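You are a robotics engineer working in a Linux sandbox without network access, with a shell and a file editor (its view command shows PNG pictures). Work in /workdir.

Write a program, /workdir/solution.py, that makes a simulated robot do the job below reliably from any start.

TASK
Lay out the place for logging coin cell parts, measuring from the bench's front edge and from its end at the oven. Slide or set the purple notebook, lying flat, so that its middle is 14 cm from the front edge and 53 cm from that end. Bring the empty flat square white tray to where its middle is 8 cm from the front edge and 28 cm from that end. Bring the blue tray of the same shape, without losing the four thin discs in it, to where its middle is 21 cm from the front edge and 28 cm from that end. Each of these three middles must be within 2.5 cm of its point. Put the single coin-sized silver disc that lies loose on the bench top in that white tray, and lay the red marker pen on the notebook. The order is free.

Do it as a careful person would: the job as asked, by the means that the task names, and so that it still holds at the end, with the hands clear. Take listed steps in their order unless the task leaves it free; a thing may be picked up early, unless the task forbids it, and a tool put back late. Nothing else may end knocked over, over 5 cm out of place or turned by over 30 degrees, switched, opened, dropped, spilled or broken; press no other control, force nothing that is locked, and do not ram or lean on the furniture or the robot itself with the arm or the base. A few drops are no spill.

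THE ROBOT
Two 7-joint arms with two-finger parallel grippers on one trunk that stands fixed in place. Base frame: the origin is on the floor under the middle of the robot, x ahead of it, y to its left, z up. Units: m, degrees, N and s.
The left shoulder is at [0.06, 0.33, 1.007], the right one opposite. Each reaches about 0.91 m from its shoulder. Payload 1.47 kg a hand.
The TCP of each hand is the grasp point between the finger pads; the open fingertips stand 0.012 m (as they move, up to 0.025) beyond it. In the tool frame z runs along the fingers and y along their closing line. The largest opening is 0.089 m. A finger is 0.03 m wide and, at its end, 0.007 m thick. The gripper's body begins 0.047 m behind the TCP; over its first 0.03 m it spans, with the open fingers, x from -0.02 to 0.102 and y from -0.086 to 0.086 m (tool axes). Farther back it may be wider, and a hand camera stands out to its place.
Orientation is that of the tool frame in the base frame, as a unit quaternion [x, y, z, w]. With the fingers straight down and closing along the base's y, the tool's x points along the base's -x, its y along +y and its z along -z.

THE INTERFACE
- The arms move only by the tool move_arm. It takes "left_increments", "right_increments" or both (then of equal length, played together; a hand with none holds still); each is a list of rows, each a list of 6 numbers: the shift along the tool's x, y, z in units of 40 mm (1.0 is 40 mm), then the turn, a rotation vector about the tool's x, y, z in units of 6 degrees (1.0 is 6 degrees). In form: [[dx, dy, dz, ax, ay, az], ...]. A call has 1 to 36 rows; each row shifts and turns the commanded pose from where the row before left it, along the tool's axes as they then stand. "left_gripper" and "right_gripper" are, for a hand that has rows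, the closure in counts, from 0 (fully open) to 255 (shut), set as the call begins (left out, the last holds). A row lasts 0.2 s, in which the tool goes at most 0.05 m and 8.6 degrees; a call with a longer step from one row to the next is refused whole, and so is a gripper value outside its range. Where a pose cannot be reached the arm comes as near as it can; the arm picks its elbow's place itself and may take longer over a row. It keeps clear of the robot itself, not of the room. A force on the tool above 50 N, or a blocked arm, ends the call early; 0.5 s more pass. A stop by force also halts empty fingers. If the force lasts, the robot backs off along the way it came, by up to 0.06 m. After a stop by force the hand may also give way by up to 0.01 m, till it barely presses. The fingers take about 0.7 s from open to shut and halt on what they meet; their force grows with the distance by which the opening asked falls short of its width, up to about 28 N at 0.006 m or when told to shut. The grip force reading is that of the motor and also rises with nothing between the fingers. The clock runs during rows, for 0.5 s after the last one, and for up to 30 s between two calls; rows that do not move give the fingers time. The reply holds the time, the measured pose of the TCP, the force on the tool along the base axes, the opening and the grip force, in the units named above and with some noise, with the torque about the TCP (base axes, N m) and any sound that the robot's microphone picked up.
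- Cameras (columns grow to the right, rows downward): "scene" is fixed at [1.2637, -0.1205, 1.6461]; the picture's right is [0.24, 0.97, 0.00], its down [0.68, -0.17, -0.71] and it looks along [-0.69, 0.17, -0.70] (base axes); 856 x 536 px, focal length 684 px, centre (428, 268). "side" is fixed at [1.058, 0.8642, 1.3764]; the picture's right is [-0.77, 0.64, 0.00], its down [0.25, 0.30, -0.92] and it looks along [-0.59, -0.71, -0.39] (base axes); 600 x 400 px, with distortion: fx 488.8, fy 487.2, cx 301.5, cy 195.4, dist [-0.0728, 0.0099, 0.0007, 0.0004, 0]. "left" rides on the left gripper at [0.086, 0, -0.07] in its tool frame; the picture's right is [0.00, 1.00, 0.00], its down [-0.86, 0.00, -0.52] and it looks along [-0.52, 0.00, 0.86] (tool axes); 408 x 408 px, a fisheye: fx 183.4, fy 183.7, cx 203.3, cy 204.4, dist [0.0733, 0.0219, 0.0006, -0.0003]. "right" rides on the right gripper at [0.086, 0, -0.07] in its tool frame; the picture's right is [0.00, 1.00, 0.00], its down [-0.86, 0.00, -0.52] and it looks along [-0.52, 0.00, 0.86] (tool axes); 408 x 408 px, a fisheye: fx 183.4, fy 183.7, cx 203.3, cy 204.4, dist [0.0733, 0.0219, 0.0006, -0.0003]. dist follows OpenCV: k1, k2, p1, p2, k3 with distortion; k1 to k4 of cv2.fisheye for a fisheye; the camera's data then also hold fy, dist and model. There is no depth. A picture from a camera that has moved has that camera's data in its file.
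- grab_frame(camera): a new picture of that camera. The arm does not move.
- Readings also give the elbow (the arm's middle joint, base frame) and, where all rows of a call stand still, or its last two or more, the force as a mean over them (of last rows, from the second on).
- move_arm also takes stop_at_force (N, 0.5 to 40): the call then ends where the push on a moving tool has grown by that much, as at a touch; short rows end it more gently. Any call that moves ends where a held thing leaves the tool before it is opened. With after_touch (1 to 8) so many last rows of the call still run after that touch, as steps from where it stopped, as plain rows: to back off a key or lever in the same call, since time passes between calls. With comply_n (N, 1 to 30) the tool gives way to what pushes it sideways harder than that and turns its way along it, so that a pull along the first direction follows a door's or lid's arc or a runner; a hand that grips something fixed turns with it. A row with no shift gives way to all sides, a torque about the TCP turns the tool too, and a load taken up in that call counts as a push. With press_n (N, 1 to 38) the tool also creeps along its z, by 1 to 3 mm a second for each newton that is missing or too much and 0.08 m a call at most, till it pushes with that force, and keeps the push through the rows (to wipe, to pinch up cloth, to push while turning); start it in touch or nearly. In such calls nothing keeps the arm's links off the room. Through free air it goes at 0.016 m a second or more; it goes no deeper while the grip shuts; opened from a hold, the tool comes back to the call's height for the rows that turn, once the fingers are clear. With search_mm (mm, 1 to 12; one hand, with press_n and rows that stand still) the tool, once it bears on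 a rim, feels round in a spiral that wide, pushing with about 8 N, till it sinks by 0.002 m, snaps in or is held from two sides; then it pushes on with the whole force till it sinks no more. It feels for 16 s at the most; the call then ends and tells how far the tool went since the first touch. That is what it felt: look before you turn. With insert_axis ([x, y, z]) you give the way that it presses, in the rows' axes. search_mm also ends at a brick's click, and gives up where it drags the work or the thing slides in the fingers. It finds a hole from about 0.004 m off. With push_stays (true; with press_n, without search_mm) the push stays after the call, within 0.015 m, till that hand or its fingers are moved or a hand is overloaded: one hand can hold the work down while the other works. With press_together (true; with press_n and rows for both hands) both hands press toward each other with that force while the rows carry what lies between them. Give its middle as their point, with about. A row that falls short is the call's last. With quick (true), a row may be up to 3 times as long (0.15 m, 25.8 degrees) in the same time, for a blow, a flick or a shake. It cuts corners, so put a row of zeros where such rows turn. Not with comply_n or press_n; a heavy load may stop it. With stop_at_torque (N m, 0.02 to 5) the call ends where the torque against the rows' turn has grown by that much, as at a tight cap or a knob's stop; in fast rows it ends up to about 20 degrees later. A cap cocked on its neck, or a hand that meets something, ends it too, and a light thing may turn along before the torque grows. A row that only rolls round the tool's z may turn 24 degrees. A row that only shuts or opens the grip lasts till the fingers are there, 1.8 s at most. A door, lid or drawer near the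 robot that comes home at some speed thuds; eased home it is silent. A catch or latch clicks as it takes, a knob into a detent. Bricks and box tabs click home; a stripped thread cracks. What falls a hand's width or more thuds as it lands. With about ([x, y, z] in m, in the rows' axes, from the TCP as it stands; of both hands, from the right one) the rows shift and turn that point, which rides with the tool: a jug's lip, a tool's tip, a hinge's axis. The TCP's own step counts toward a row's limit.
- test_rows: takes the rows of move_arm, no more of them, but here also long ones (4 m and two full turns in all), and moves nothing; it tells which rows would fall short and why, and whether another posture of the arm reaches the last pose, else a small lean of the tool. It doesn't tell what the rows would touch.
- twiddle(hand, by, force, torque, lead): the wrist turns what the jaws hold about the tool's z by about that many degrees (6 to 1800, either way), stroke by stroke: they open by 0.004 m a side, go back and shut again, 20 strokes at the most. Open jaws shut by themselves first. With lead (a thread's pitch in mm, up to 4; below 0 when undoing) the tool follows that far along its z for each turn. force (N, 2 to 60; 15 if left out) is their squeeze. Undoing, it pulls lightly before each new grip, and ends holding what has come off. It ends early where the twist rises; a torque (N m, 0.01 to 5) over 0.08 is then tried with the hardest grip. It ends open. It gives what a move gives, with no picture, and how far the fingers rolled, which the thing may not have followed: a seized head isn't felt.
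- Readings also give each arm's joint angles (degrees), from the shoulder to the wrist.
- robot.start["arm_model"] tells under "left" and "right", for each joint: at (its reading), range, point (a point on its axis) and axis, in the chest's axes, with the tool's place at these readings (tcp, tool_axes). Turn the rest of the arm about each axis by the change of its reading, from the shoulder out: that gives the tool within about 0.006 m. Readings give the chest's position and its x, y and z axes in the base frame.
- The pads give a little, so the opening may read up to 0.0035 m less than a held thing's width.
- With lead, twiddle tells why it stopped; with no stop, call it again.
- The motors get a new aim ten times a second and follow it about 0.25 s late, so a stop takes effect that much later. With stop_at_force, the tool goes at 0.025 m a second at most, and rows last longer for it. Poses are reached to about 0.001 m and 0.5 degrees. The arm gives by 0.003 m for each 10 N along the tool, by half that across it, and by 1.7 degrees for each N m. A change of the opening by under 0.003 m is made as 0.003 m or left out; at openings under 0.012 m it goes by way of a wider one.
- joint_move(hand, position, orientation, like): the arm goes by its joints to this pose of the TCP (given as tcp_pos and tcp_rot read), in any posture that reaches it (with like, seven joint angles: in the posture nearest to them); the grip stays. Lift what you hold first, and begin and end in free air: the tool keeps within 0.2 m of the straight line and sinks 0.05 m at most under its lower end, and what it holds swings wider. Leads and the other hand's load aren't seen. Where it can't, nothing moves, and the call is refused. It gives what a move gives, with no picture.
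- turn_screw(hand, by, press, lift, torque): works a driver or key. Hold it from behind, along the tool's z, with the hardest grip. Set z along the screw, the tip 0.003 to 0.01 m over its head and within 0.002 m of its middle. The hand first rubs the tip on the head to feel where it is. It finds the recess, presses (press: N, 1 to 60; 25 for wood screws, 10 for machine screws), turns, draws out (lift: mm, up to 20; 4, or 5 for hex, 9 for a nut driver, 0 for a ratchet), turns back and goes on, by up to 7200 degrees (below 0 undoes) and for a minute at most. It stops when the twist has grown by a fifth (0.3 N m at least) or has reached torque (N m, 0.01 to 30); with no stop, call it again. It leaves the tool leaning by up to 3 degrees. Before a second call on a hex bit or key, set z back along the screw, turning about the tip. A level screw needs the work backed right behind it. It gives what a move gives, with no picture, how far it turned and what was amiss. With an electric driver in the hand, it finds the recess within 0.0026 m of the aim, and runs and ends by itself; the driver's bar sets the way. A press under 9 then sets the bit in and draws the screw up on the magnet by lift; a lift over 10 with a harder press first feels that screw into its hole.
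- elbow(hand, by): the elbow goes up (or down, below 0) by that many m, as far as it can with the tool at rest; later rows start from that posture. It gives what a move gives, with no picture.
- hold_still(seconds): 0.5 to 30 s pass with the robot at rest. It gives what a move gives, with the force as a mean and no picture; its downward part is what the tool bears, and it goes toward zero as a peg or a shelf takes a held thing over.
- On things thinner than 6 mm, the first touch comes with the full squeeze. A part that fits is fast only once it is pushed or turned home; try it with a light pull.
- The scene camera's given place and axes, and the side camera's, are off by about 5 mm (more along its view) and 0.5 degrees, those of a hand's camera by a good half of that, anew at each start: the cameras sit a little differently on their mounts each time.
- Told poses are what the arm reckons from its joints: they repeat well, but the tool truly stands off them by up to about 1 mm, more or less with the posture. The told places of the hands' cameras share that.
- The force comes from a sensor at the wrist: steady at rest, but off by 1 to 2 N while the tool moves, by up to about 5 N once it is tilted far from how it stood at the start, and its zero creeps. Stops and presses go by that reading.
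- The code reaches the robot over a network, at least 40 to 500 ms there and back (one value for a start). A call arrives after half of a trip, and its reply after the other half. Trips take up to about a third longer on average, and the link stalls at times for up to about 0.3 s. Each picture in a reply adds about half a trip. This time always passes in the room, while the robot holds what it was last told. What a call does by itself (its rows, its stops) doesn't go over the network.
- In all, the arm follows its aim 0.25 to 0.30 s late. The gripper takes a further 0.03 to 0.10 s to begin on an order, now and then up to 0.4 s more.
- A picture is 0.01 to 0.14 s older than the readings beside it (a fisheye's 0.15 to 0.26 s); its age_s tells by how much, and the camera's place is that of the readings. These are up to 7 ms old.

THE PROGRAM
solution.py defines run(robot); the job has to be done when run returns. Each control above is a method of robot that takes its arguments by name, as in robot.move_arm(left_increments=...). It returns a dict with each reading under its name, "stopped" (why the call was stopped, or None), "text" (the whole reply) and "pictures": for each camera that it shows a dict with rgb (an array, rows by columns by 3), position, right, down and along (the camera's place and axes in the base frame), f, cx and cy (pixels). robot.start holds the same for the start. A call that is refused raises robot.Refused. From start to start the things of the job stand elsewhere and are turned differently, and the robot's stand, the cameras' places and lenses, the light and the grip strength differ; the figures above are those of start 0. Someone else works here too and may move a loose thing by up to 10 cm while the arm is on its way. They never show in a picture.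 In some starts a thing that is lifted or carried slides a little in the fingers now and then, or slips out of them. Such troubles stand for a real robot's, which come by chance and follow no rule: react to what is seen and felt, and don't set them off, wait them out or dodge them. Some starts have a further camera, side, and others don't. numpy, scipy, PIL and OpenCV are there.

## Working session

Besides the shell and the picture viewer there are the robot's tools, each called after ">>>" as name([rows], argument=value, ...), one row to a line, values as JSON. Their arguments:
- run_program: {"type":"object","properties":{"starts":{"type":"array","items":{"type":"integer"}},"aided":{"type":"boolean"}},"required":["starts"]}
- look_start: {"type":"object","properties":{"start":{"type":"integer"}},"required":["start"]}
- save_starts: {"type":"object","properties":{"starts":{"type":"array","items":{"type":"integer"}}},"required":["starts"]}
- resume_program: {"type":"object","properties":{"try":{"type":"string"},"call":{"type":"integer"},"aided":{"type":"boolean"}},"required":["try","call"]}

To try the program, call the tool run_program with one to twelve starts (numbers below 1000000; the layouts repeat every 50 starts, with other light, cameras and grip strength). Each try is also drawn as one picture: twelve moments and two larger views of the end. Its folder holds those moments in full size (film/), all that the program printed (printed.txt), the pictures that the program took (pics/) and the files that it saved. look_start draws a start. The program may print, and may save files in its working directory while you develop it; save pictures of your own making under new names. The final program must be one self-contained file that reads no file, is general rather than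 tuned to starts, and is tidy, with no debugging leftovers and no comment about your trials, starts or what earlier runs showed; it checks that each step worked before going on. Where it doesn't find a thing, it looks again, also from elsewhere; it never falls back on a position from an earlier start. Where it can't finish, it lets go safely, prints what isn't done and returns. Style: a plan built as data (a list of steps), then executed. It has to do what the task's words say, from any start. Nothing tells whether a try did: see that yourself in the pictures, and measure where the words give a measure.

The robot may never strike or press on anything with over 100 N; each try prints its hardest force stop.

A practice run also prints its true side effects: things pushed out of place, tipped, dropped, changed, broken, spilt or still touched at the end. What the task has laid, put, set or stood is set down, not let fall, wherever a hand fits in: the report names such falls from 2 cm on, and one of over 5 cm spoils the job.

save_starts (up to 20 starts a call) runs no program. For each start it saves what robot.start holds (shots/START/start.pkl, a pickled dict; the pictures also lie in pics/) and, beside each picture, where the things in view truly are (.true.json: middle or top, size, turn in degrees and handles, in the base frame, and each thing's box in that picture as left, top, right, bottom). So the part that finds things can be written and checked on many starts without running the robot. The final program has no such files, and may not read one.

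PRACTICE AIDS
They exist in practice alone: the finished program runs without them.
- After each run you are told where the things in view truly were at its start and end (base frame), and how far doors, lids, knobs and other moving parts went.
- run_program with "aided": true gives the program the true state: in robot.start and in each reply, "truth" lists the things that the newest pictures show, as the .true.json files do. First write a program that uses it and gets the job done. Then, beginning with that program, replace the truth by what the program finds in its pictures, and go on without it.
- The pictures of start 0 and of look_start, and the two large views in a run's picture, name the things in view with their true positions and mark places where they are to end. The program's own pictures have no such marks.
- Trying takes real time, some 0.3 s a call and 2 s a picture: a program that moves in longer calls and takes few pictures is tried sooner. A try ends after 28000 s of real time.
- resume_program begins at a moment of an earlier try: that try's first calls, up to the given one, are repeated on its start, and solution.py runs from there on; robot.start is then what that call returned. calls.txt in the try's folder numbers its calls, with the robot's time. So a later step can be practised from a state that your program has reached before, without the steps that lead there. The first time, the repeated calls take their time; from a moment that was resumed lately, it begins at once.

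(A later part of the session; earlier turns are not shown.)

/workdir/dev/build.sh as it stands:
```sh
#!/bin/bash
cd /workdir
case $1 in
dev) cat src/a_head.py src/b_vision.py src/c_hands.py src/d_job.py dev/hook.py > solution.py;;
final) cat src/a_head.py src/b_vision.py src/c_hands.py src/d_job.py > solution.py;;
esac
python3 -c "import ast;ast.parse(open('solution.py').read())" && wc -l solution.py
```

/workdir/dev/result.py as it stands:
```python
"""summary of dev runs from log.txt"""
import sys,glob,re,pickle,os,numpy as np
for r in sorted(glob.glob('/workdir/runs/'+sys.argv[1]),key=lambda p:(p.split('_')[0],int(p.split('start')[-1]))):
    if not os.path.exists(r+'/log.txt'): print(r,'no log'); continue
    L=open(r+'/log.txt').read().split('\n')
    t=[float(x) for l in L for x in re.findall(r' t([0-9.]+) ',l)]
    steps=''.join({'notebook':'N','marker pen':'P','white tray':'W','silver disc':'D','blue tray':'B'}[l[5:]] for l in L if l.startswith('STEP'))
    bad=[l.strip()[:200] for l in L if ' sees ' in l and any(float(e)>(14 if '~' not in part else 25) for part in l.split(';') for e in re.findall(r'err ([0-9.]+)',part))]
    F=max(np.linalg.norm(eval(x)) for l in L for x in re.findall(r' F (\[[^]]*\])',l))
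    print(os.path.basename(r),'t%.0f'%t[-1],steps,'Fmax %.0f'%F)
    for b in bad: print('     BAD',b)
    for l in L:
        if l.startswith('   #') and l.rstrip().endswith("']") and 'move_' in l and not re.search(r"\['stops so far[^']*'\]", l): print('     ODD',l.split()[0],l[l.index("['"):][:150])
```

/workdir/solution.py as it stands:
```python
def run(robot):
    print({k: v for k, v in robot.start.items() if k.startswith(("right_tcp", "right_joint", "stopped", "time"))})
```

```bash
cd /workdir && cat src/b_vision.py
```

```text
# ---------------------------------------------------------------- pictures

CELL = 0.001              # of a chart of the bench
COARSEST = 0.004          # pixels that cover more of the bench than this are not used
FINE = 0.002              # pixels of a hand camera up to this size are good to measure and grip by
THIN_DISC = 0.016         # diameter
HUES = {NOTEBOOK: 58, BLUE_TRAY: 142, PEN: -3}     # of (log red/green, log blue/green)
COVER_WIDTH = 0.148                                # of the notebook without its spiral
PEN_MARKS = (0.044, -0.065)                        # red cap and red tail, from the pen's middle

# In a hand camera's picture, in focal lengths from its centre; the left half mirrors the right.
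FISHEYE_RIM = 1.2
GRIPPER_BODY = 0.57                                # hides all that is lower in the picture
FINGER_EDGE = np.array([(0.377, 0.453), (0.352, 0.346), (0.399, 0.185), (0.420, 0.170),
                        (0.470, 0.170), (0.521, 0.279), (0.592, 0.401)])
FINGER_TIP = np.array([0.003, 0.047, 0.008])       # of the open gripper, in the tool's axes


def pixels_at(image, places, interpolation=cv2.INTER_LINEAR):
    return cv2.remap(image, np.float32(places), None, interpolation)


class View:
    """A picture with its camera, and which of its pixels are free of the robot's own hand."""

    def __init__(self, picture, on_hand=False):
        self.picture, self.on_hand = picture, on_hand
        self.logs = np.log(np.float32(picture["rgb"]) + 6)
        self.origin = np.array(picture["position"], dtype=float)
        self.axes = np.array([picture[name] for name in ("right", "down", "along")], dtype=float)
        self.focal = np.array([picture["f"], picture.get("fy") or picture["f"]])
        self.centre = np.array([picture["cx"], picture["cy"]])
        self.free = np.pad(np.ones(np.subtract(self.logs.shape[:2], 2), np.uint8), 1)
        if on_hand:
            rows, columns = np.indices(self.free.shape)
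            x, y = (columns - self.centre[0]) / self.focal[0], (rows - self.centre[1]) / self.focal[1]
            self.free[(np.hypot(x, y) > FISHEYE_RIM) | (y > GRIPPER_BODY)] = 0

    def hide(self, corners):
        """Mark what a convex body with these corners covers."""
        cv2.fillConvexPoly(self.free, cv2.convexHull(np.int32(np.round(self.project(corners)))), 0)

    def project(self, points):
        """Pixels of points in the base frame; far outside the picture for those out of sight."""
        x, y, z = np.moveaxis((points - self.origin) @ self.axes.T, -1, 0)
        k = np.zeros(5)
        if self.picture.get("dist") is not None:
            k[:len(self.picture["dist"])] = self.picture["dist"]
        if self.picture.get("model") == "fisheye":
            r = np.maximum(np.hypot(x, y), 1e-9)
            angle = np.arctan2(r, z)
            scale = angle * np.polyval([*k[3::-1], 1.0], angle ** 2) / r
            x, y, lost = x * scale, y * scale, angle > 1.4
        else:
            x, y = x / np.maximum(z, 1e-3), y / np.maximum(z, 1e-3)
            r2 = x * x + y * y
            scale = np.polyval([k[4], k[1], k[0], 1.0], r2)
            x, y, lost = (x * scale + 2 * k[2] * x * y + k[3] * (r2 + 2 * x * x),
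                          y * scale + 2 * k[3] * x * y + k[2] * (r2 + 2 * y * y), r2 > 1.2)
        return np.where(lost[..., None], -1000.0, self.centre + self.focal * np.stack([x, y], -1))

    def pixel_size(self, xy, z):
        """The longer side of a pixel on the level z."""
        height = self.origin[2] - z
        return (np.sum((xy - self.origin[:2]) ** 2, axis=-1) + height ** 2) / height / self.focal[0]

    def sample(self, xy, z):
        """Log brightness and two log colour ratios at a grid of places, and which are in sight."""
        pixels = self.project(np.dstack([xy, np.full(xy.shape[:2], z)]))
        logs = pixels_at(self.logs, pixels)
        tones = np.dstack([logs.mean(axis=-1), logs[..., [0, 2]] - logs[..., [1]]])
        return tones, pixels_at(self.free, pixels, cv2.INTER_NEAREST) > 0


def mount_offset(view, tcp, axes):
    """How far a hand camera sits from its told place (tool axes), by where it shows the open
    fingers; and how clearly it shows them, from 0 to 1."""
    light = cv2.GaussianBlur(view.logs.mean(axis=-1), (0, 0), 0.7)
    starts, runs = FINGER_EDGE[:-1], np.diff(FINGER_EDGE, axis=0)
    edge = np.vstack([starts + t * runs for t in np.arange(0.5, 6) / 6]) * view.focal
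    normals = np.tile(1.2 * turned(runs, -90) / np.linalg.norm(runs, axis=1)[:, None], (6, 1))
    shifts = np.array(list(product(np.arange(-14, 14.1, 0.5), repeat=2)))
    tips, shown, clarity = [], [], 1.0
    for side in (-1, 1):
        outside, inside = (pixels_at(light, view.centre + shifts[:, None] + (edge + way * normals) * (side, 1))
                           for way in (1, -1))
        matches = np.tanh(2 * (outside - inside)).mean(axis=1)
        tips.append(tcp + axes @ (FINGER_TIP * (1, side, 1)))
        shown.append(view.project(tips[-1]) + shifts[matches.argmax()])
        clarity = min(clarity, matches.max())
    fit = least_squares(lambda offset: (view.project(tips - axes @ offset) - shown).ravel(), np.zeros(3))
    return fit.x, float(clarity)


def grown(mask, by):
    """The mask widened on all sides, or narrowed if `by` is below zero."""
    kernel = cv2.getStructuringElement(cv2.MORPH_ELLIPSE, (2 * round(abs(by) / CELL) + 1,) * 2)
    return (cv2.dilate if by > 0 else cv2.erode)(np.uint8(mask), kernel) > 0


def blobs(mask, least, most):
    """The connected parts of a mask with an area between the bounds, the largest first."""
    _, labels, stats, _ = cv2.connectedComponentsWithStats(np.uint8(mask))
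    areas = stats[1:, cv2.CC_STAT_AREA] * CELL ** 2
    return [labels == i + 1 for i in np.argsort(-areas) if least <= areas[i] <= most]


class Chart:
    """The free strip in a picture, redrawn as from straight above, with the bench's grey as zero."""

    def __init__(self, view, bench):
        self.view, self.bench, self.level = view, bench, SHAPES[DISC].height
        depths, alongs = np.arange(-0.06, STRIP_DEPTH + 0.07, CELL), np.arange(-0.06, STRIP_LENGTH, CELL)
        near = view.pixel_size(bench.at(STRIP_DEPTH / 2, alongs), bench.z) < 1.2 * COARSEST
        self.xy = bench.at(*np.meshgrid(depths, alongs[near] if near.sum() > 100 else alongs, indexing="ij"))
        tones, in_sight = view.sample(self.xy, bench.z + self.level)
        self.valid = in_sight & (view.pixel_size(self.xy, bench.z) < COARSEST)
        self.on_bench = self.valid & (bench.measure(self.xy).min(axis=-1) > -0.003)
        grey = self.on_bench & (np.abs(tones[..., 1:]).max(axis=-1) < 0.25)
        self.tones = cv2.GaussianBlur(tones - (np.median(tones[grey], axis=0) if grey.any() else 0), (0, 0), 0.7)
        self.light = self.tones[..., 0]
        self.chroma = np.linalg.norm(self.tones[..., 1:], axis=-1)
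        self.hue = np.degrees(np.arctan2(self.tones[..., 2], self.tones[..., 1]))

    def coloured(self, name, chroma):
        return self.valid & (self.chroma > chroma) & (np.abs(self.hue - HUES[name]) < 26)

    def moved_to(self, xy, level):
        """Where what is drawn at xy really is, if it is that high over the bench."""
        foot, height = self.view.origin[:2], self.view.origin[2] - self.bench.z
        return foot + (xy - foot) * (height - level) / (height - self.level)

    def is_close(self, spot):
        return self.view.on_hand and self.view.pixel_size(spot.xy, self.bench.z) < FINE


# ---------------------------------------------------------------- finding the bench

def first_edge(view, z, start, outward, span):
    """The nearest long straight edge across the way from start: a point on it and its normal."""
    ways, across = np.arange(0, 0.42, CELL), np.arange(*span, 2 * CELL)
    edges = []
    for angle in outward + np.arange(-6, 7):
        xy = start + turned(np.dstack(np.meshgrid(ways, across, indexing="ij")), angle)
        tones, in_sight = view.sample(xy, z)
        plain = ~grown(np.abs(tones[..., 1:]).max(axis=-1) > 0.45, 0.005)
        tones = cv2.blur(tones * np.float32([1, 2, 2]), (5, 3))
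        in_sight = in_sight[6:] & in_sight[:-6]
        steps = np.linalg.norm(tones[6:] - tones[:-6], axis=-1) * in_sight * plain[3:-3]
        long = (steps > 0.08).sum(axis=1) > 0.72 * np.maximum(in_sight.sum(axis=1), 60)
        if long.any():
            first = max(np.argmax(long), 4)
            strengths = np.sqrt(np.minimum(steps[first:first + 8], 0.6)).sum(axis=1)
            band = slice(first + strengths.argmax() - 4, first + strengths.argmax() + 5)
            rows, columns = np.nonzero(steps[band] > np.maximum(0.08, 0.75 * steps[band].max(axis=0)))
            edges.append((ways[first], strengths.max(), xy[3:-3][band][rows, columns]))
    if not edges:
        return None
    nearest = min(way for way, _, _ in edges)
    points = max((edge for edge in edges if edge[0] < nearest + 0.02), key=lambda edge: edge[1])[2]
    middle = points.mean(axis=0)
    return middle, outward + wrap(bearing(np.linalg.svd(points - middle, full_matrices=False)[2][1]) - outward, 180)


def find_bench(view, z):
    """The bench's corner in a picture taken from over the bench near it, or None."""
    start = view.origin[:2] + (0.08, 0.0)
    front = first_edge(view, z, start, 180, (-0.30, 0.04))
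    end = front and first_edge(view, z, np.array([front[0][0], start[1]]), -90, (0.015, 0.26))
    if not end or abs(front[1] - end[1] - 270) > 2.5:
        return None
    yaw = 0.7 * (front[1] - 180) + 0.3 * (end[1] + 90)
    return Bench(front[0] + unit(yaw + 90) * ((end[0] - front[0]) @ unit(yaw + 90)), yaw, z)


# ---------------------------------------------------------------- finding the things

def fit_box(chart, blob, edges, shape):
    """Fit a thing's outline to a blob's; return the share of it that is borne out, and the spot."""
    hull = cv2.convexHull(cv2.findNonZero(np.uint8(blob)))
    rim = cv2.polylines(np.zeros(blob.shape, np.uint8), [hull], True, 1) > 0
    points = chart.xy[rim & edges & grown(blob, 0.002)][::2]
    if len(points) < 30:
        return 0.0, None
    middle, _, angle = cv2.minAreaRect(np.float32(chart.moved_to(chart.xy[rim], shape.height) / CELL))
    fits = []
    for yaw, levels in product((angle, angle + 90), ([1.0], [0.0, 0.5, 1.0])):
        rays = [chart.moved_to(points, level * shape.height) for level in levels]

        def misfit(pose):
            return np.min([Spot(shape, pose[:2] * CELL, pose[2]).gap(ray) for ray in rays], axis=0) / CELL

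        pose = least_squares(misfit, [*middle, yaw], loss="cauchy", f_scale=2.0, max_nfev=30).x
        spot = Spot(shape, pose[:2] * CELL, float(wrap(pose[2], 180)))
        gaps = np.linalg.norm(spot.outline()[:, None] - np.vstack(rays), axis=-1).min(axis=1)
        fits.append((np.mean(gaps < 0.005) * np.mean(np.exp(-(misfit(pose) / 3.0) ** 2)), spot))
    return max(fits, key=lambda fit: fit[0])


def find_box(chart, masks, edges, shape):
    """The best fit of a thing to a blob of the masks, whose outlines count where `edges` is set."""
    area = shape.length * shape.width
    fits = [fit_box(chart, blob, edges, shape) for mask in masks for blob in blobs(mask, 0.3 * area, 1.8 * area)]
    fits = [(fit, spot) for fit, spot in fits if fit > 0.45 and chart.bench.in_strip(spot.xy, -0.005)]
    return max(fits, key=lambda pair: pair[0])[1] if fits else None


def find_notebook(chart):
    covers = [grown(grown(chart.coloured(NOTEBOOK, chroma), -0.003), 0.003) for chroma in (0.12, 0.25)]
    joined = [grown(grown(cover, 0.015), -0.015) for cover in covers]
    cover = find_box(chart, joined, grown(chart.valid, -0.004), replace(SHAPES[NOTEBOOK], width=COVER_WIDTH))
    return cover and replace(cover, shape=SHAPES[NOTEBOOK])


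def notebook_lies_at(chart, spot):
    """Whether the purple in a picture from very near matches the part of that outline which is in sight."""
    inside = chart.valid & (spot.gap(chart.moved_to(chart.xy, spot.top)) < 0)
    purple = chart.coloured(NOTEBOOK, 0.12)
    return (inside & purple).sum() > 0.62 * (inside | purple).sum()


def find_blue_tray(chart):
    masks = [chart.coloured(BLUE_TRAY, chroma) for chroma in (0.2, 0.35)]
    return find_box(chart, masks, grown(chart.valid, -0.004), TRAY_SHAPE)


def find_white_tray(chart):
    masks = [chart.on_bench & (chart.chroma < 0.2) & (chart.light > light) for light in np.arange(-0.15, 1.1, 0.15)]
    sharp = cv2.morphologyEx(chart.light, cv2.MORPH_GRADIENT, np.ones((5, 5), np.uint8)) > 0.18
    plain = ~grown(chart.coloured(NOTEBOOK, 0.15) | chart.coloured(BLUE_TRAY, 0.15), 0.004)
    return find_box(chart, masks, grown(chart.on_bench, -0.004) & sharp & plain, TRAY_SHAPE)


def set_on(bases, spot_at):
    """The spot that spot_at(foot) gives on the first base which holds it, or else on the bench."""
    for base in bases:
        spot = spot_at(base.foot + base.shape.floor)
        if base.holds(spot):
            return spot
    return spot_at(0.0)


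def find_pen(chart, known):
    """The pen by its red cap, which must be wholly in sight, and its small red tail."""
    shape, (to_cap, to_tail) = SHAPES[PEN], PEN_MARKS
    bases = [known[NOTEBOOK]] if NOTEBOOK in known else []
    cut = grown(~chart.valid, 0.002)
    for large, small in combinations(blobs(grown(chart.coloured(PEN, 0.4), 0.002), 0.8e-4, 40e-4)[:6], 2):
        if large.sum() * CELL ** 2 < 6e-4 or (large & cut).any():
            continue
        cap, tail = chart.xy[large].mean(axis=0), chart.xy[small].mean(axis=0)
        middle = cap + (tail - cap) * to_cap / (to_cap - to_tail)
        spot = set_on(bases, lambda foot: Spot(
            shape, chart.moved_to(middle, foot + shape.height / 2), bearing(cap - tail), foot))
        apart = distance(*chart.moved_to(np.array([cap, tail]), spot.foot + shape.height / 2))
        if abs(apart - (to_cap - to_tail)) < 0.012 and chart.bench.in_strip(spot.xy, -0.005):
            return spot
    return None


def circles(chart, diameter):
    """Uncoloured circles of that size on the strip, the best first: a score from 0 to 1, the centre,
    and how much the inside differs from the ground round it."""
    tones = cv2.GaussianBlur(chart.tones * np.float32([1, 1.5, 1.5]), (0, 0), 0.6)
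    slopes = cv2.Sobel(tones, cv2.CV_32F, 1, 0, scale=1 / 8) + 1j * cv2.Sobel(tones, cv2.CV_32F, 0, 1, scale=1 / 8)
    power = (np.abs(slopes) ** 2).sum(axis=-1)
    grain = 6 * np.median(power[chart.on_bench]) + 0.006 ** 2
    # An edge is kept by its doubled angle, so that dark on light counts like light on dark.
    edges = np.complex64((slopes ** 2).sum(axis=-1) / (power + grain) * chart.valid)
    radius, span = diameter / 2 / CELL, np.arange(-14, 15)
    offsets = span + 1j * span[:, None]
    ring = np.exp(-((np.abs(offsets) - radius) / 1.5) ** 2)
    kernel = np.complex64(ring / ring.sum() * np.exp(2j * np.angle(offsets)))
    votes = cv2.filter2D(edges.real, -1, kernel.real) + cv2.filter2D(edges.imag, -1, kernel.imag)
    peaks = (votes > 0.2) & (votes == cv2.dilate(votes, np.ones((15, 15), np.uint8)))
    peaks &= grown(chart.valid, -diameter / 2) & chart.bench.in_strip(chart.xy)
    rays = unit(np.arange(0, 360, 7.5)).T

    def around(image, cell, radii):
        places = np.int32(np.round(cell + np.multiply.outer(radii, rays[:, ::-1])))
        return image[tuple(np.moveaxis(np.clip(places, 0, np.subtract(image.shape[:2], 1)), -1, 0))]

    found = []
    for cell in np.argwhere(peaks):
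        rim = (around(edges, cell, radius + np.linspace(-1.2, 1.6, 5)) * (rays @ (1, -1j)) ** 2).real.max(axis=0)
        weaker_arcs = np.sort(rim.reshape(12, -1).mean(axis=1))[:7].mean()
        clutter = np.abs(around(edges, cell, [1, 2.5, 4])).mean() + np.median(np.abs(around(edges, cell, radius + 7)))
        face, ground = radius * np.array([0.2, 0.4, 0.6]), radius + np.array([4, 6, 8])
        inside, outside = (np.median(around(tones, cell, radii), axis=(0, 1)) for radii in (face, ground))
        if around(chart.chroma, cell, face).mean() < 0.25:
            found.append((weaker_arcs - 0.3 * clutter, chart.xy[tuple(cell)], distance(inside, outside)))
    return sorted(found, key=lambda circle: -circle[0])


def find_disc(chart, known):
    """The best circle of the disc's size that is no ring stain and not in the blue tray.

    A faint one counts only where the disc was last, and never among the notebook's lettering.
    """
    shape = SHAPES[DISC]
    bases = [known[name] for name in (WHITE_TRAY, NOTEBOOK) if name in known]
    tinted = [chart.xy[chart.coloured(name, 0.15)] for name in (BLUE_TRAY, NOTEBOOK)]
    for score, xy, contrast in circles(chart, shape.length):
        spot = set_on(bases, lambda foot: Spot(shape, chart.moved_to(xy, foot + shape.height), 0.0, foot))
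        on_blue, on_purple = (np.sum(np.linalg.norm(cells - xy, axis=-1) < 0.016) > 80 for cells in tinted)
        stain = contrast < 0.06 and spot.foot == 0
        if stain or on_blue or any(known[name].gap(spot.xy) < 0 for name in (BLUE_TRAY, PEN) if name in known):
            continue
        expected = DISC in known and distance(known[DISC].xy, spot.xy) < 0.012
        if score > (0.52 if on_purple else 0.25 if expected else 0.42):
            return spot
    return None


def count_thin_discs(chart, tray):
    """How many thin discs lie in the tray, or None if its floor is not well in sight."""
    floor = tray.gap(chart.xy) < -2 * TRAY_WALL
    if not chart.is_close(tray) or not chart.valid[floor].all():
        return None
    return sum(score > 0.3 and tray.gap(xy) < -2 * TRAY_WALL for score, xy, _ in circles(chart, THIN_DISC))


def find_things(chart, seen):
    """The things that a picture shows, by name; `seen` holds where they were last."""
    if not chart.on_bench.any():
        return {}
    finders = {NOTEBOOK: find_notebook, BLUE_TRAY: find_blue_tray, WHITE_TRAY: find_white_tray}
    found = {name: spot for name, find in finders.items() if (spot := find(chart))}
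    for name, find in ((PEN, find_pen), (DISC, find_disc)):
        if spot := find(chart, {**seen, **found}):
            found[name] = spot
    return found
```

```bash
cd /workdir && dev/build.sh dev
```

```text
1395 solution.py
```

>>> run_program(starts=[40,90,140,141,83,142], aided=true)

```text
start 40: the program ran to its end; ended at 222 s after 137 calls; force stops 0; side effects: none; picture: runs/027_start40/film.png
truly, at the start (base frame, m): notebook middle [0.684, 0.55, 0.866], turned -90.0 degrees; front strip of the bench top [0.67, 0.7, 0.86], turned -90.0 degrees; cell parts tray middle [0.575, -0.163, 0.867], turned -35.0 degrees; cell parts tray middle [0.764, -0.182, 0.867], turned -11.0 degrees; coin cell can middle [0.752, 0.014, 0.861], turned 162.0 degrees; marker pen middle [0.61, 0.035, 0.869], turned -15.0 degrees; coin cell spacer middle [0.744, -0.194, 0.864], turned -11.0 degrees; coin cell spacer middle [0.75, -0.164, 0.864], turned -11.0 degrees; coin cell spacer middle [0.777, -0.201, 0.864], turned -11.0 degrees; coin cell spacer middle [0.783, -0.17, 0.864], turned -11.0 degrees
truly, at the end (base frame, m): notebook middle [0.677, 0.189, 0.866], turned -90.0 degrees; front strip of the bench top [0.67, 0.7, 0.86], turned -90.0 degrees; cell parts tray middle [0.611, -0.07, 0.867], turned 0.0 degrees; cell parts tray middle [0.741, -0.069, 0.867], turned 0.0 degrees; coin cell can middle [0.611, -0.07, 0.865], turned 146.0 degrees; marker pen middle [0.682, 0.185, 0.882], turned 1.0 degrees; coin cell spacer middle [0.724, -0.084, 0.864], turned 0.0 degrees
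truly, parts that move: mixer cup slides from 0 (shut) to 3 (open) mm: -0 at the start, -0 to -0 on the way, -0 at the end; stirrer plate heat dial turns from 270 (shut) to 0 (open) degrees: 270 at the start, 270 to 270 on the way, 270 at the end; stirrer plate stir dial turns from 0 (shut) to 180 (open) degrees: 0 at the start, 0 to 0 on the way, 0 at the end; top bench unit drawer slides from 0 (shut) to 475 (open) mm: 0 at the start, 0 to 0 on the way, 0 at the end; pellet press power button slides from 0 (shut) to 2 (open) mm: -0 at the start, -0 to -0 on the way, -0 at the end; pellet press release button slides from 0 (shut) to 2 (open) mm: -0 at the start, -0 to -0 on the way, -0 at the end; pellet press start button slides from 0 (shut) to 2 (open) mm: -0 at the start, -0 to -0 on the way, -0 at the end; pellet press guard door turns from 0 (shut) to 115 (open) degrees: 0 at the start, 0 to 0 on the way, 0 at the end
Done: everything is in its place.

start 90: the program ran to its end; ended at 263 s after 135 calls; force stops 0; side effects: none; picture: runs/027_start90/film.png
truly, at the start (base frame, m): notebook middle [0.684, 0.55, 0.866], turned -90.0 degrees; front strip of the bench top [0.67, 0.7, 0.86], turned -90.0 degrees; cell parts tray middle [0.575, -0.163, 0.867], turned -35.0 degrees; cell parts tray middle [0.764, -0.182, 0.867], turned -11.0 degrees; coin cell can middle [0.752, 0.014, 0.861], turned 162.0 degrees; marker pen middle [0.61, 0.035, 0.869], turned -15.0 degrees
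truly, at the end (base frame, m): notebook middle [0.67, 0.187, 0.866], turned -92.0 degrees; front strip of the bench top [0.67, 0.7, 0.86], turned -90.0 degrees; cell parts tray middle [0.612, -0.07, 0.867], turned 0.0 degrees; cell parts tray middle [0.741, -0.069, 0.867], turned 0.0 degrees; coin cell can middle [0.611, -0.069, 0.865], turned 154.0 degrees; marker pen middle [0.673, 0.181, 0.882], turned -1.0 degrees; coin cell spacer middle [0.724, -0.085, 0.864], turned 0.0 degrees
truly, parts that move: mixer cup slides from 0 (shut) to 3 (open) mm: -0 at the start, -0 to -0 on the way, -0 at the end; stirrer plate heat dial turns from 270 (shut) to 0 (open) degrees: 270 at the start, 270 to 270 on the way, 270 at the end; stirrer plate stir dial turns from 0 (shut) to 180 (open) degrees: 0 at the start, 0 to 0 on the way, 0 at the end; top bench unit drawer slides from 0 (shut) to 475 (open) mm: 0 at the start, 0 to 0 on the way, 0 at the end; pellet press power button slides from 0 (shut) to 2 (open) mm: -0 at the start, -0 to -0 on the way, -0 at the end; pellet press release button slides from 0 (shut) to 2 (open) mm: -0 at the start, -0 to -0 on the way, -0 at the end; pellet press start button slides from 0 (shut) to 2 (open) mm: -0 at the start, -0 to -0 on the way, -0 at the end; pellet press guard door turns from 0 (shut) to 115 (open) degrees: 0 at the start, 0 to 0 on the way, 0 at the end
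Done: everything is in its place.

start 140: the program ran to its end; ended at 238 s after 143 calls; force stops 0; side effects: none; picture: runs/027_start140/film.png
truly, at the start (base frame, m): notebook middle [0.684, 0.55, 0.866], turned -90.0 degrees; front strip of the bench top [0.67, 0.7, 0.86], turned -90.0 degrees; cell parts tray middle [0.575, -0.163, 0.867], turned -35.0 degrees; cell parts tray middle [0.764, -0.182, 0.867], turned -11.0 degrees; coin cell can middle [0.752, 0.014, 0.861], turned 162.0 degrees; marker pen middle [0.61, 0.035, 0.869], turned -15.0 degrees; coin cell spacer middle [0.75, -0.164, 0.864], turned -11.0 degrees; coin cell spacer middle [0.744, -0.195, 0.864], turned -11.0 degrees
truly, at the end (base frame, m): notebook middle [0.666, 0.181, 0.866], turned -88.0 degrees; front strip of the bench top [0.67, 0.7, 0.86], turned -90.0 degrees; cell parts tray middle [0.611, -0.069, 0.867], turned 0.0 degrees; cell parts tray middle [0.741, -0.067, 0.867], turned 0.0 degrees; coin cell can middle [0.61, -0.068, 0.865], turned 157.0 degrees; marker pen middle [0.672, 0.179, 0.882], turned 2.0 degrees; coin cell spacer middle [0.724, -0.083, 0.864], turned -1.0 degrees
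truly, parts that move: mixer cup slides from 0 (shut) to 3 (open) mm: -0 at the start, -0 to -0 on the way, -0 at the end; stirrer plate heat dial turns from 270 (shut) to 0 (open) degrees: 270 at the start, 270 to 270 on the way, 270 at the end; stirrer plate stir dial turns from 0 (shut) to 180 (open) degrees: 0 at the start, 0 to 0 on the way, 0 at the end; top bench unit drawer slides from 0 (shut) to 475 (open) mm: 0 at the start, 0 to 0 on the way, 0 at the end; pellet press power button slides from 0 (shut) to 2 (open) mm: -0 at the start, -0 to -0 on the way, -0 at the end; pellet press release button slides from 0 (shut) to 2 (open) mm: -0 at the start, -0 to -0 on the way, -0 at the end; pellet press start button slides from 0 (shut) to 2 (open) mm: -0 at the start, -0 to -0 on the way, -0 at the end
Done: everything is in its place.

start 141: the program ran to its end; ended at 219 s after 138 calls; force stops 0; side effects: none; picture: runs/027_start141/film.png
truly, at the start (base frame, m): notebook middle [0.614, 0.47, 0.866], turned -90.0 degrees; front strip of the bench top [0.62, 0.7, 0.86], turned -90.0 degrees; cell parts tray middle [0.584, -0.216, 0.867], turned 159.0 degrees; cell parts tray middle [0.737, -0.216, 0.867], turned -108.0 degrees; coin cell can middle [0.742, 0.01, 0.861], turned 145.0 degrees; marker pen middle [0.538, 0.031, 0.869], turned -166.0 degrees; coin cell spacer middle [0.717, -0.227, 0.864], turned -108.0 degrees; coin cell spacer middle [0.727, -0.195, 0.864], turned -108.0 degrees
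truly, at the end (base frame, m): notebook middle [0.623, 0.184, 0.866], turned -92.0 degrees; cell parts tray middle [0.562, -0.068, 0.867], turned -180.0 degrees; cell parts tray middle [0.691, -0.073, 0.867], turned -90.0 degrees; coin cell can middle [0.561, -0.065, 0.865], turned 158.0 degrees; marker pen middle [0.628, 0.182, 0.882], turned 178.0 degrees; coin cell spacer middle [0.676, -0.089, 0.864], turned -90.0 degrees; stirring rod middle [0.78, 0.25, 0.863], turned -88.0 degrees; coin cell spacer middle [0.707, -0.089, 0.864], turned -91.0 degrees; coin cell spacer middle [0.676, -0.056, 0.864], turned -90.0 degrees; coin cell spacer middle [0.707, -0.056, 0.864], turned -91.0 degrees
truly, parts that move: mixer cup slides from 0 (shut) to 3 (open) mm: -0 at the start, -0 to -0 on the way, -0 at the end; stirrer plate heat dial turns from 270 (shut) to 0 (open) degrees: 270 at the start, 270 to 270 on the way, 270 at the end; stirrer plate stir dial turns from 0 (shut) to 180 (open) degrees: 0 at the start, 0 to 0 on the way, 0 at the end; top bench unit drawer slides from 0 (shut) to 475 (open) mm: 0 at the start, 0 to 0 on the way, 0 at the end; pellet press power button slides from 0 (shut) to 2 (open) mm: -0 at the start, -0 to -0 on the way, -0 at the end; pellet press release button slides from 0 (shut) to 2 (open) mm: -0 at the start, -0 to -0 on the way, -0 at the end; pellet press start button slides from 0 (shut) to 2 (open) mm: -0 at the start, -0 to -0 on the way, -0 at the end; pellet press guard door turns from 0 (shut) to 115 (open) degrees: 0 at the start, 0 to 0 on the way, 0 at the end
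Done: everything is in its place.

start 83: the program ran to its end; ended at 220 s after 145 calls; force stops 0; side effects: none; picture: runs/027_start83/film.png
truly, at the start (base frame, m): notebook middle [0.629, 0.359, 0.866], turned -90.0 degrees; front strip of the bench top [0.62, 0.65, 0.86], turned -90.0 degrees; cell parts tray middle [0.55, -0.306, 0.867], turned 172.0 degrees; cell parts tray middle [0.682, -0.28, 0.867], turned 104.0 degrees; coin cell can middle [0.7, -0.035, 0.861], turned 36.0 degrees; marker pen middle [0.491, 0.12, 0.869], turned -88.0 degrees; coin cell spacer middle [0.663, -0.268, 0.864], turned 104.0 degrees; coin cell spacer middle [0.672, -0.3, 0.864], turned 104.0 degrees; coin cell spacer middle [0.694, -0.261, 0.864], turned 104.0 degrees; coin cell spacer middle [0.702, -0.293, 0.864], turned 104.0 degrees; teaspoon middle [0.79, 0.78, 0.867], turned -86.0 degrees
truly, at the end (base frame, m): notebook middle [0.627, 0.141, 0.866], turned -92.0 degrees; front strip of the bench top [0.62, 0.65, 0.86], turned -90.0 degrees; cell parts tray middle [0.561, -0.118, 0.867], turned 180.0 degrees; cell parts tray middle [0.691, -0.119, 0.867], turned -180.0 degrees; coin cell can middle [0.561, -0.117, 0.865], turned 39.0 degrees; marker pen middle [0.631, 0.134, 0.882], turned -2.0 degrees; coin cell spacer middle [0.675, -0.134, 0.864], turned -180.0 degrees; coin cell spacer middle [0.675, -0.103, 0.864], turned -180.0 degrees; coin cell spacer middle [0.708, -0.134, 0.864], turned -180.0 degrees; coin cell spacer middle [0.708, -0.103, 0.864], turned -180.0 degrees; stirring rod middle [0.78, 0.2, 0.863], turned -88.0 degrees
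truly, parts that move: mixer cup slides from 0 (shut) to 3 (open) mm: -0 at the start, -0 to -0 on the way, -0 at the end; stirrer plate heat dial turns from 270 (shut) to 0 (open) degrees: 270 at the start, 270 to 270 on the way, 270 at the end; stirrer plate stir dial turns from 0 (shut) to 180 (open) degrees: 0 at the start, 0 to 0 on the way, 0 at the end; top bench unit drawer slides from 0 (shut) to 475 (open) mm: 0 at the start, 0 to 0 on the way, 0 at the end; pellet press power button slides from 0 (shut) to 2 (open) mm: -0 at the start, -0 to -0 on the way, -0 at the end; pellet press release button slides from 0 (shut) to 2 (open) mm: -0 at the start, -0 to -0 on the way, -0 at the end; pellet press start button slides from 0 (shut) to 2 (open) mm: -0 at the start, -0 to -0 on the way, -0 at the end; pellet press guard door turns from 0 (shut) to 115 (open) degrees: 0 at the start, 0 to 0 on the way, 0 at the end
Done: everything is in its place.

start 142: the program ran to its end; ended at 291 s after 149 calls; force stops 0; side effects: none; picture: runs/027_start142/film.png
truly, at the start (base frame, m): notebook middle [0.611, 0.333, 0.866], turned -90.0 degrees; front strip of the bench top [0.67, 0.65, 0.86], turned -90.0 degrees; cell parts tray middle [0.579, -0.237, 0.867], turned -161.0 degrees; cell parts tray middle [0.697, -0.256, 0.867], turned -1.0 degrees; coin cell can middle [0.782, -0.041, 0.861], turned 71.0 degrees; marker pen middle [0.633, -0.026, 0.869], turned -178.0 degrees; coin cell spacer middle [0.68, -0.241, 0.864], turned -1.0 degrees; coin cell spacer middle [0.68, -0.272, 0.864], turned -1.0 degrees
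truly, at the end (base frame, m): notebook middle [0.668, 0.136, 0.866], turned -84.0 degrees; front strip of the bench top [0.67, 0.65, 0.86], turned -90.0 degrees; cell parts tray middle [0.611, -0.119, 0.867], turned -180.0 degrees; cell parts tray middle [0.74, -0.118, 0.867], turned 0.0 degrees; coin cell can middle [0.609, -0.12, 0.865], turned 68.0 degrees; marker pen middle [0.674, 0.133, 0.882], turned -175.0 degrees; coin cell spacer middle [0.723, -0.134, 0.864], turned 0.0 degrees; coin cell spacer middle [0.723, -0.103, 0.864], turned 0.0 degrees; coin cell spacer middle [0.756, -0.134, 0.864], turned 0.0 degrees; coin cell spacer middle [0.756, -0.103, 0.864], turned 0.0 degrees
truly, parts that move: mixer cup slides from 0 (shut) to 3 (open) mm: -0 at the start, -0 to -0 on the way, -0 at the end; stirrer plate heat dial turns from 270 (shut) to 0 (open) degrees: 270 at the start, 270 to 270 on the way, 270 at the end; stirrer plate stir dial turns from 0 (shut) to 180 (open) degrees: 0 at the start, 0 to 0 on the way, 0 at the end; top bench unit drawer slides from 0 (shut) to 475 (open) mm: 0 at the start, 0 to 0 on the way, 0 at the end; pellet press power button slides from 0 (shut) to 2 (open) mm: -0 at the start, -0 to -0 on the way, -0 at the end; pellet press release button slides from 0 (shut) to 2 (open) mm: -0 at the start, -0 to -0 on the way, -0 at the end; pellet press start button slides from 0 (shut) to 2 (open) mm: -0 at the start, -0 to -0 on the way, -0 at the end; pellet press guard door turns from 0 (shut) to 115 (open) degrees: 0 at the start, 0 to 0 on the way, 0 at the end
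white tray: the right hand has no proper hold (opening 0.0000 m)
Done: everything is in its place.
```

```bash
cd /workdir && python3 dev/result.py '027*'; dev/build.sh final; awk 'length>120' solution.py | wc -l; grep -nE "truth|pickle|open\(|TODO|debug" solution.py; python3 -m pyflakes solution.py 2>&1 | head; cp solution.py /tmp/final_v3.py
```

```text
027_start40 t222 NPWDDB Fmax 11
027_start83 t220 NNPWDDB Fmax 11
027_start90 t262 NPWDDB Fmax 12
027_start140 t238 NPWDDB Fmax 11
027_start141 t219 NPWDDB Fmax 11
027_start142 t291 NPWWDDB Fmax 11
1312 solution.py
0
python3.13: No module named pyflakes
```

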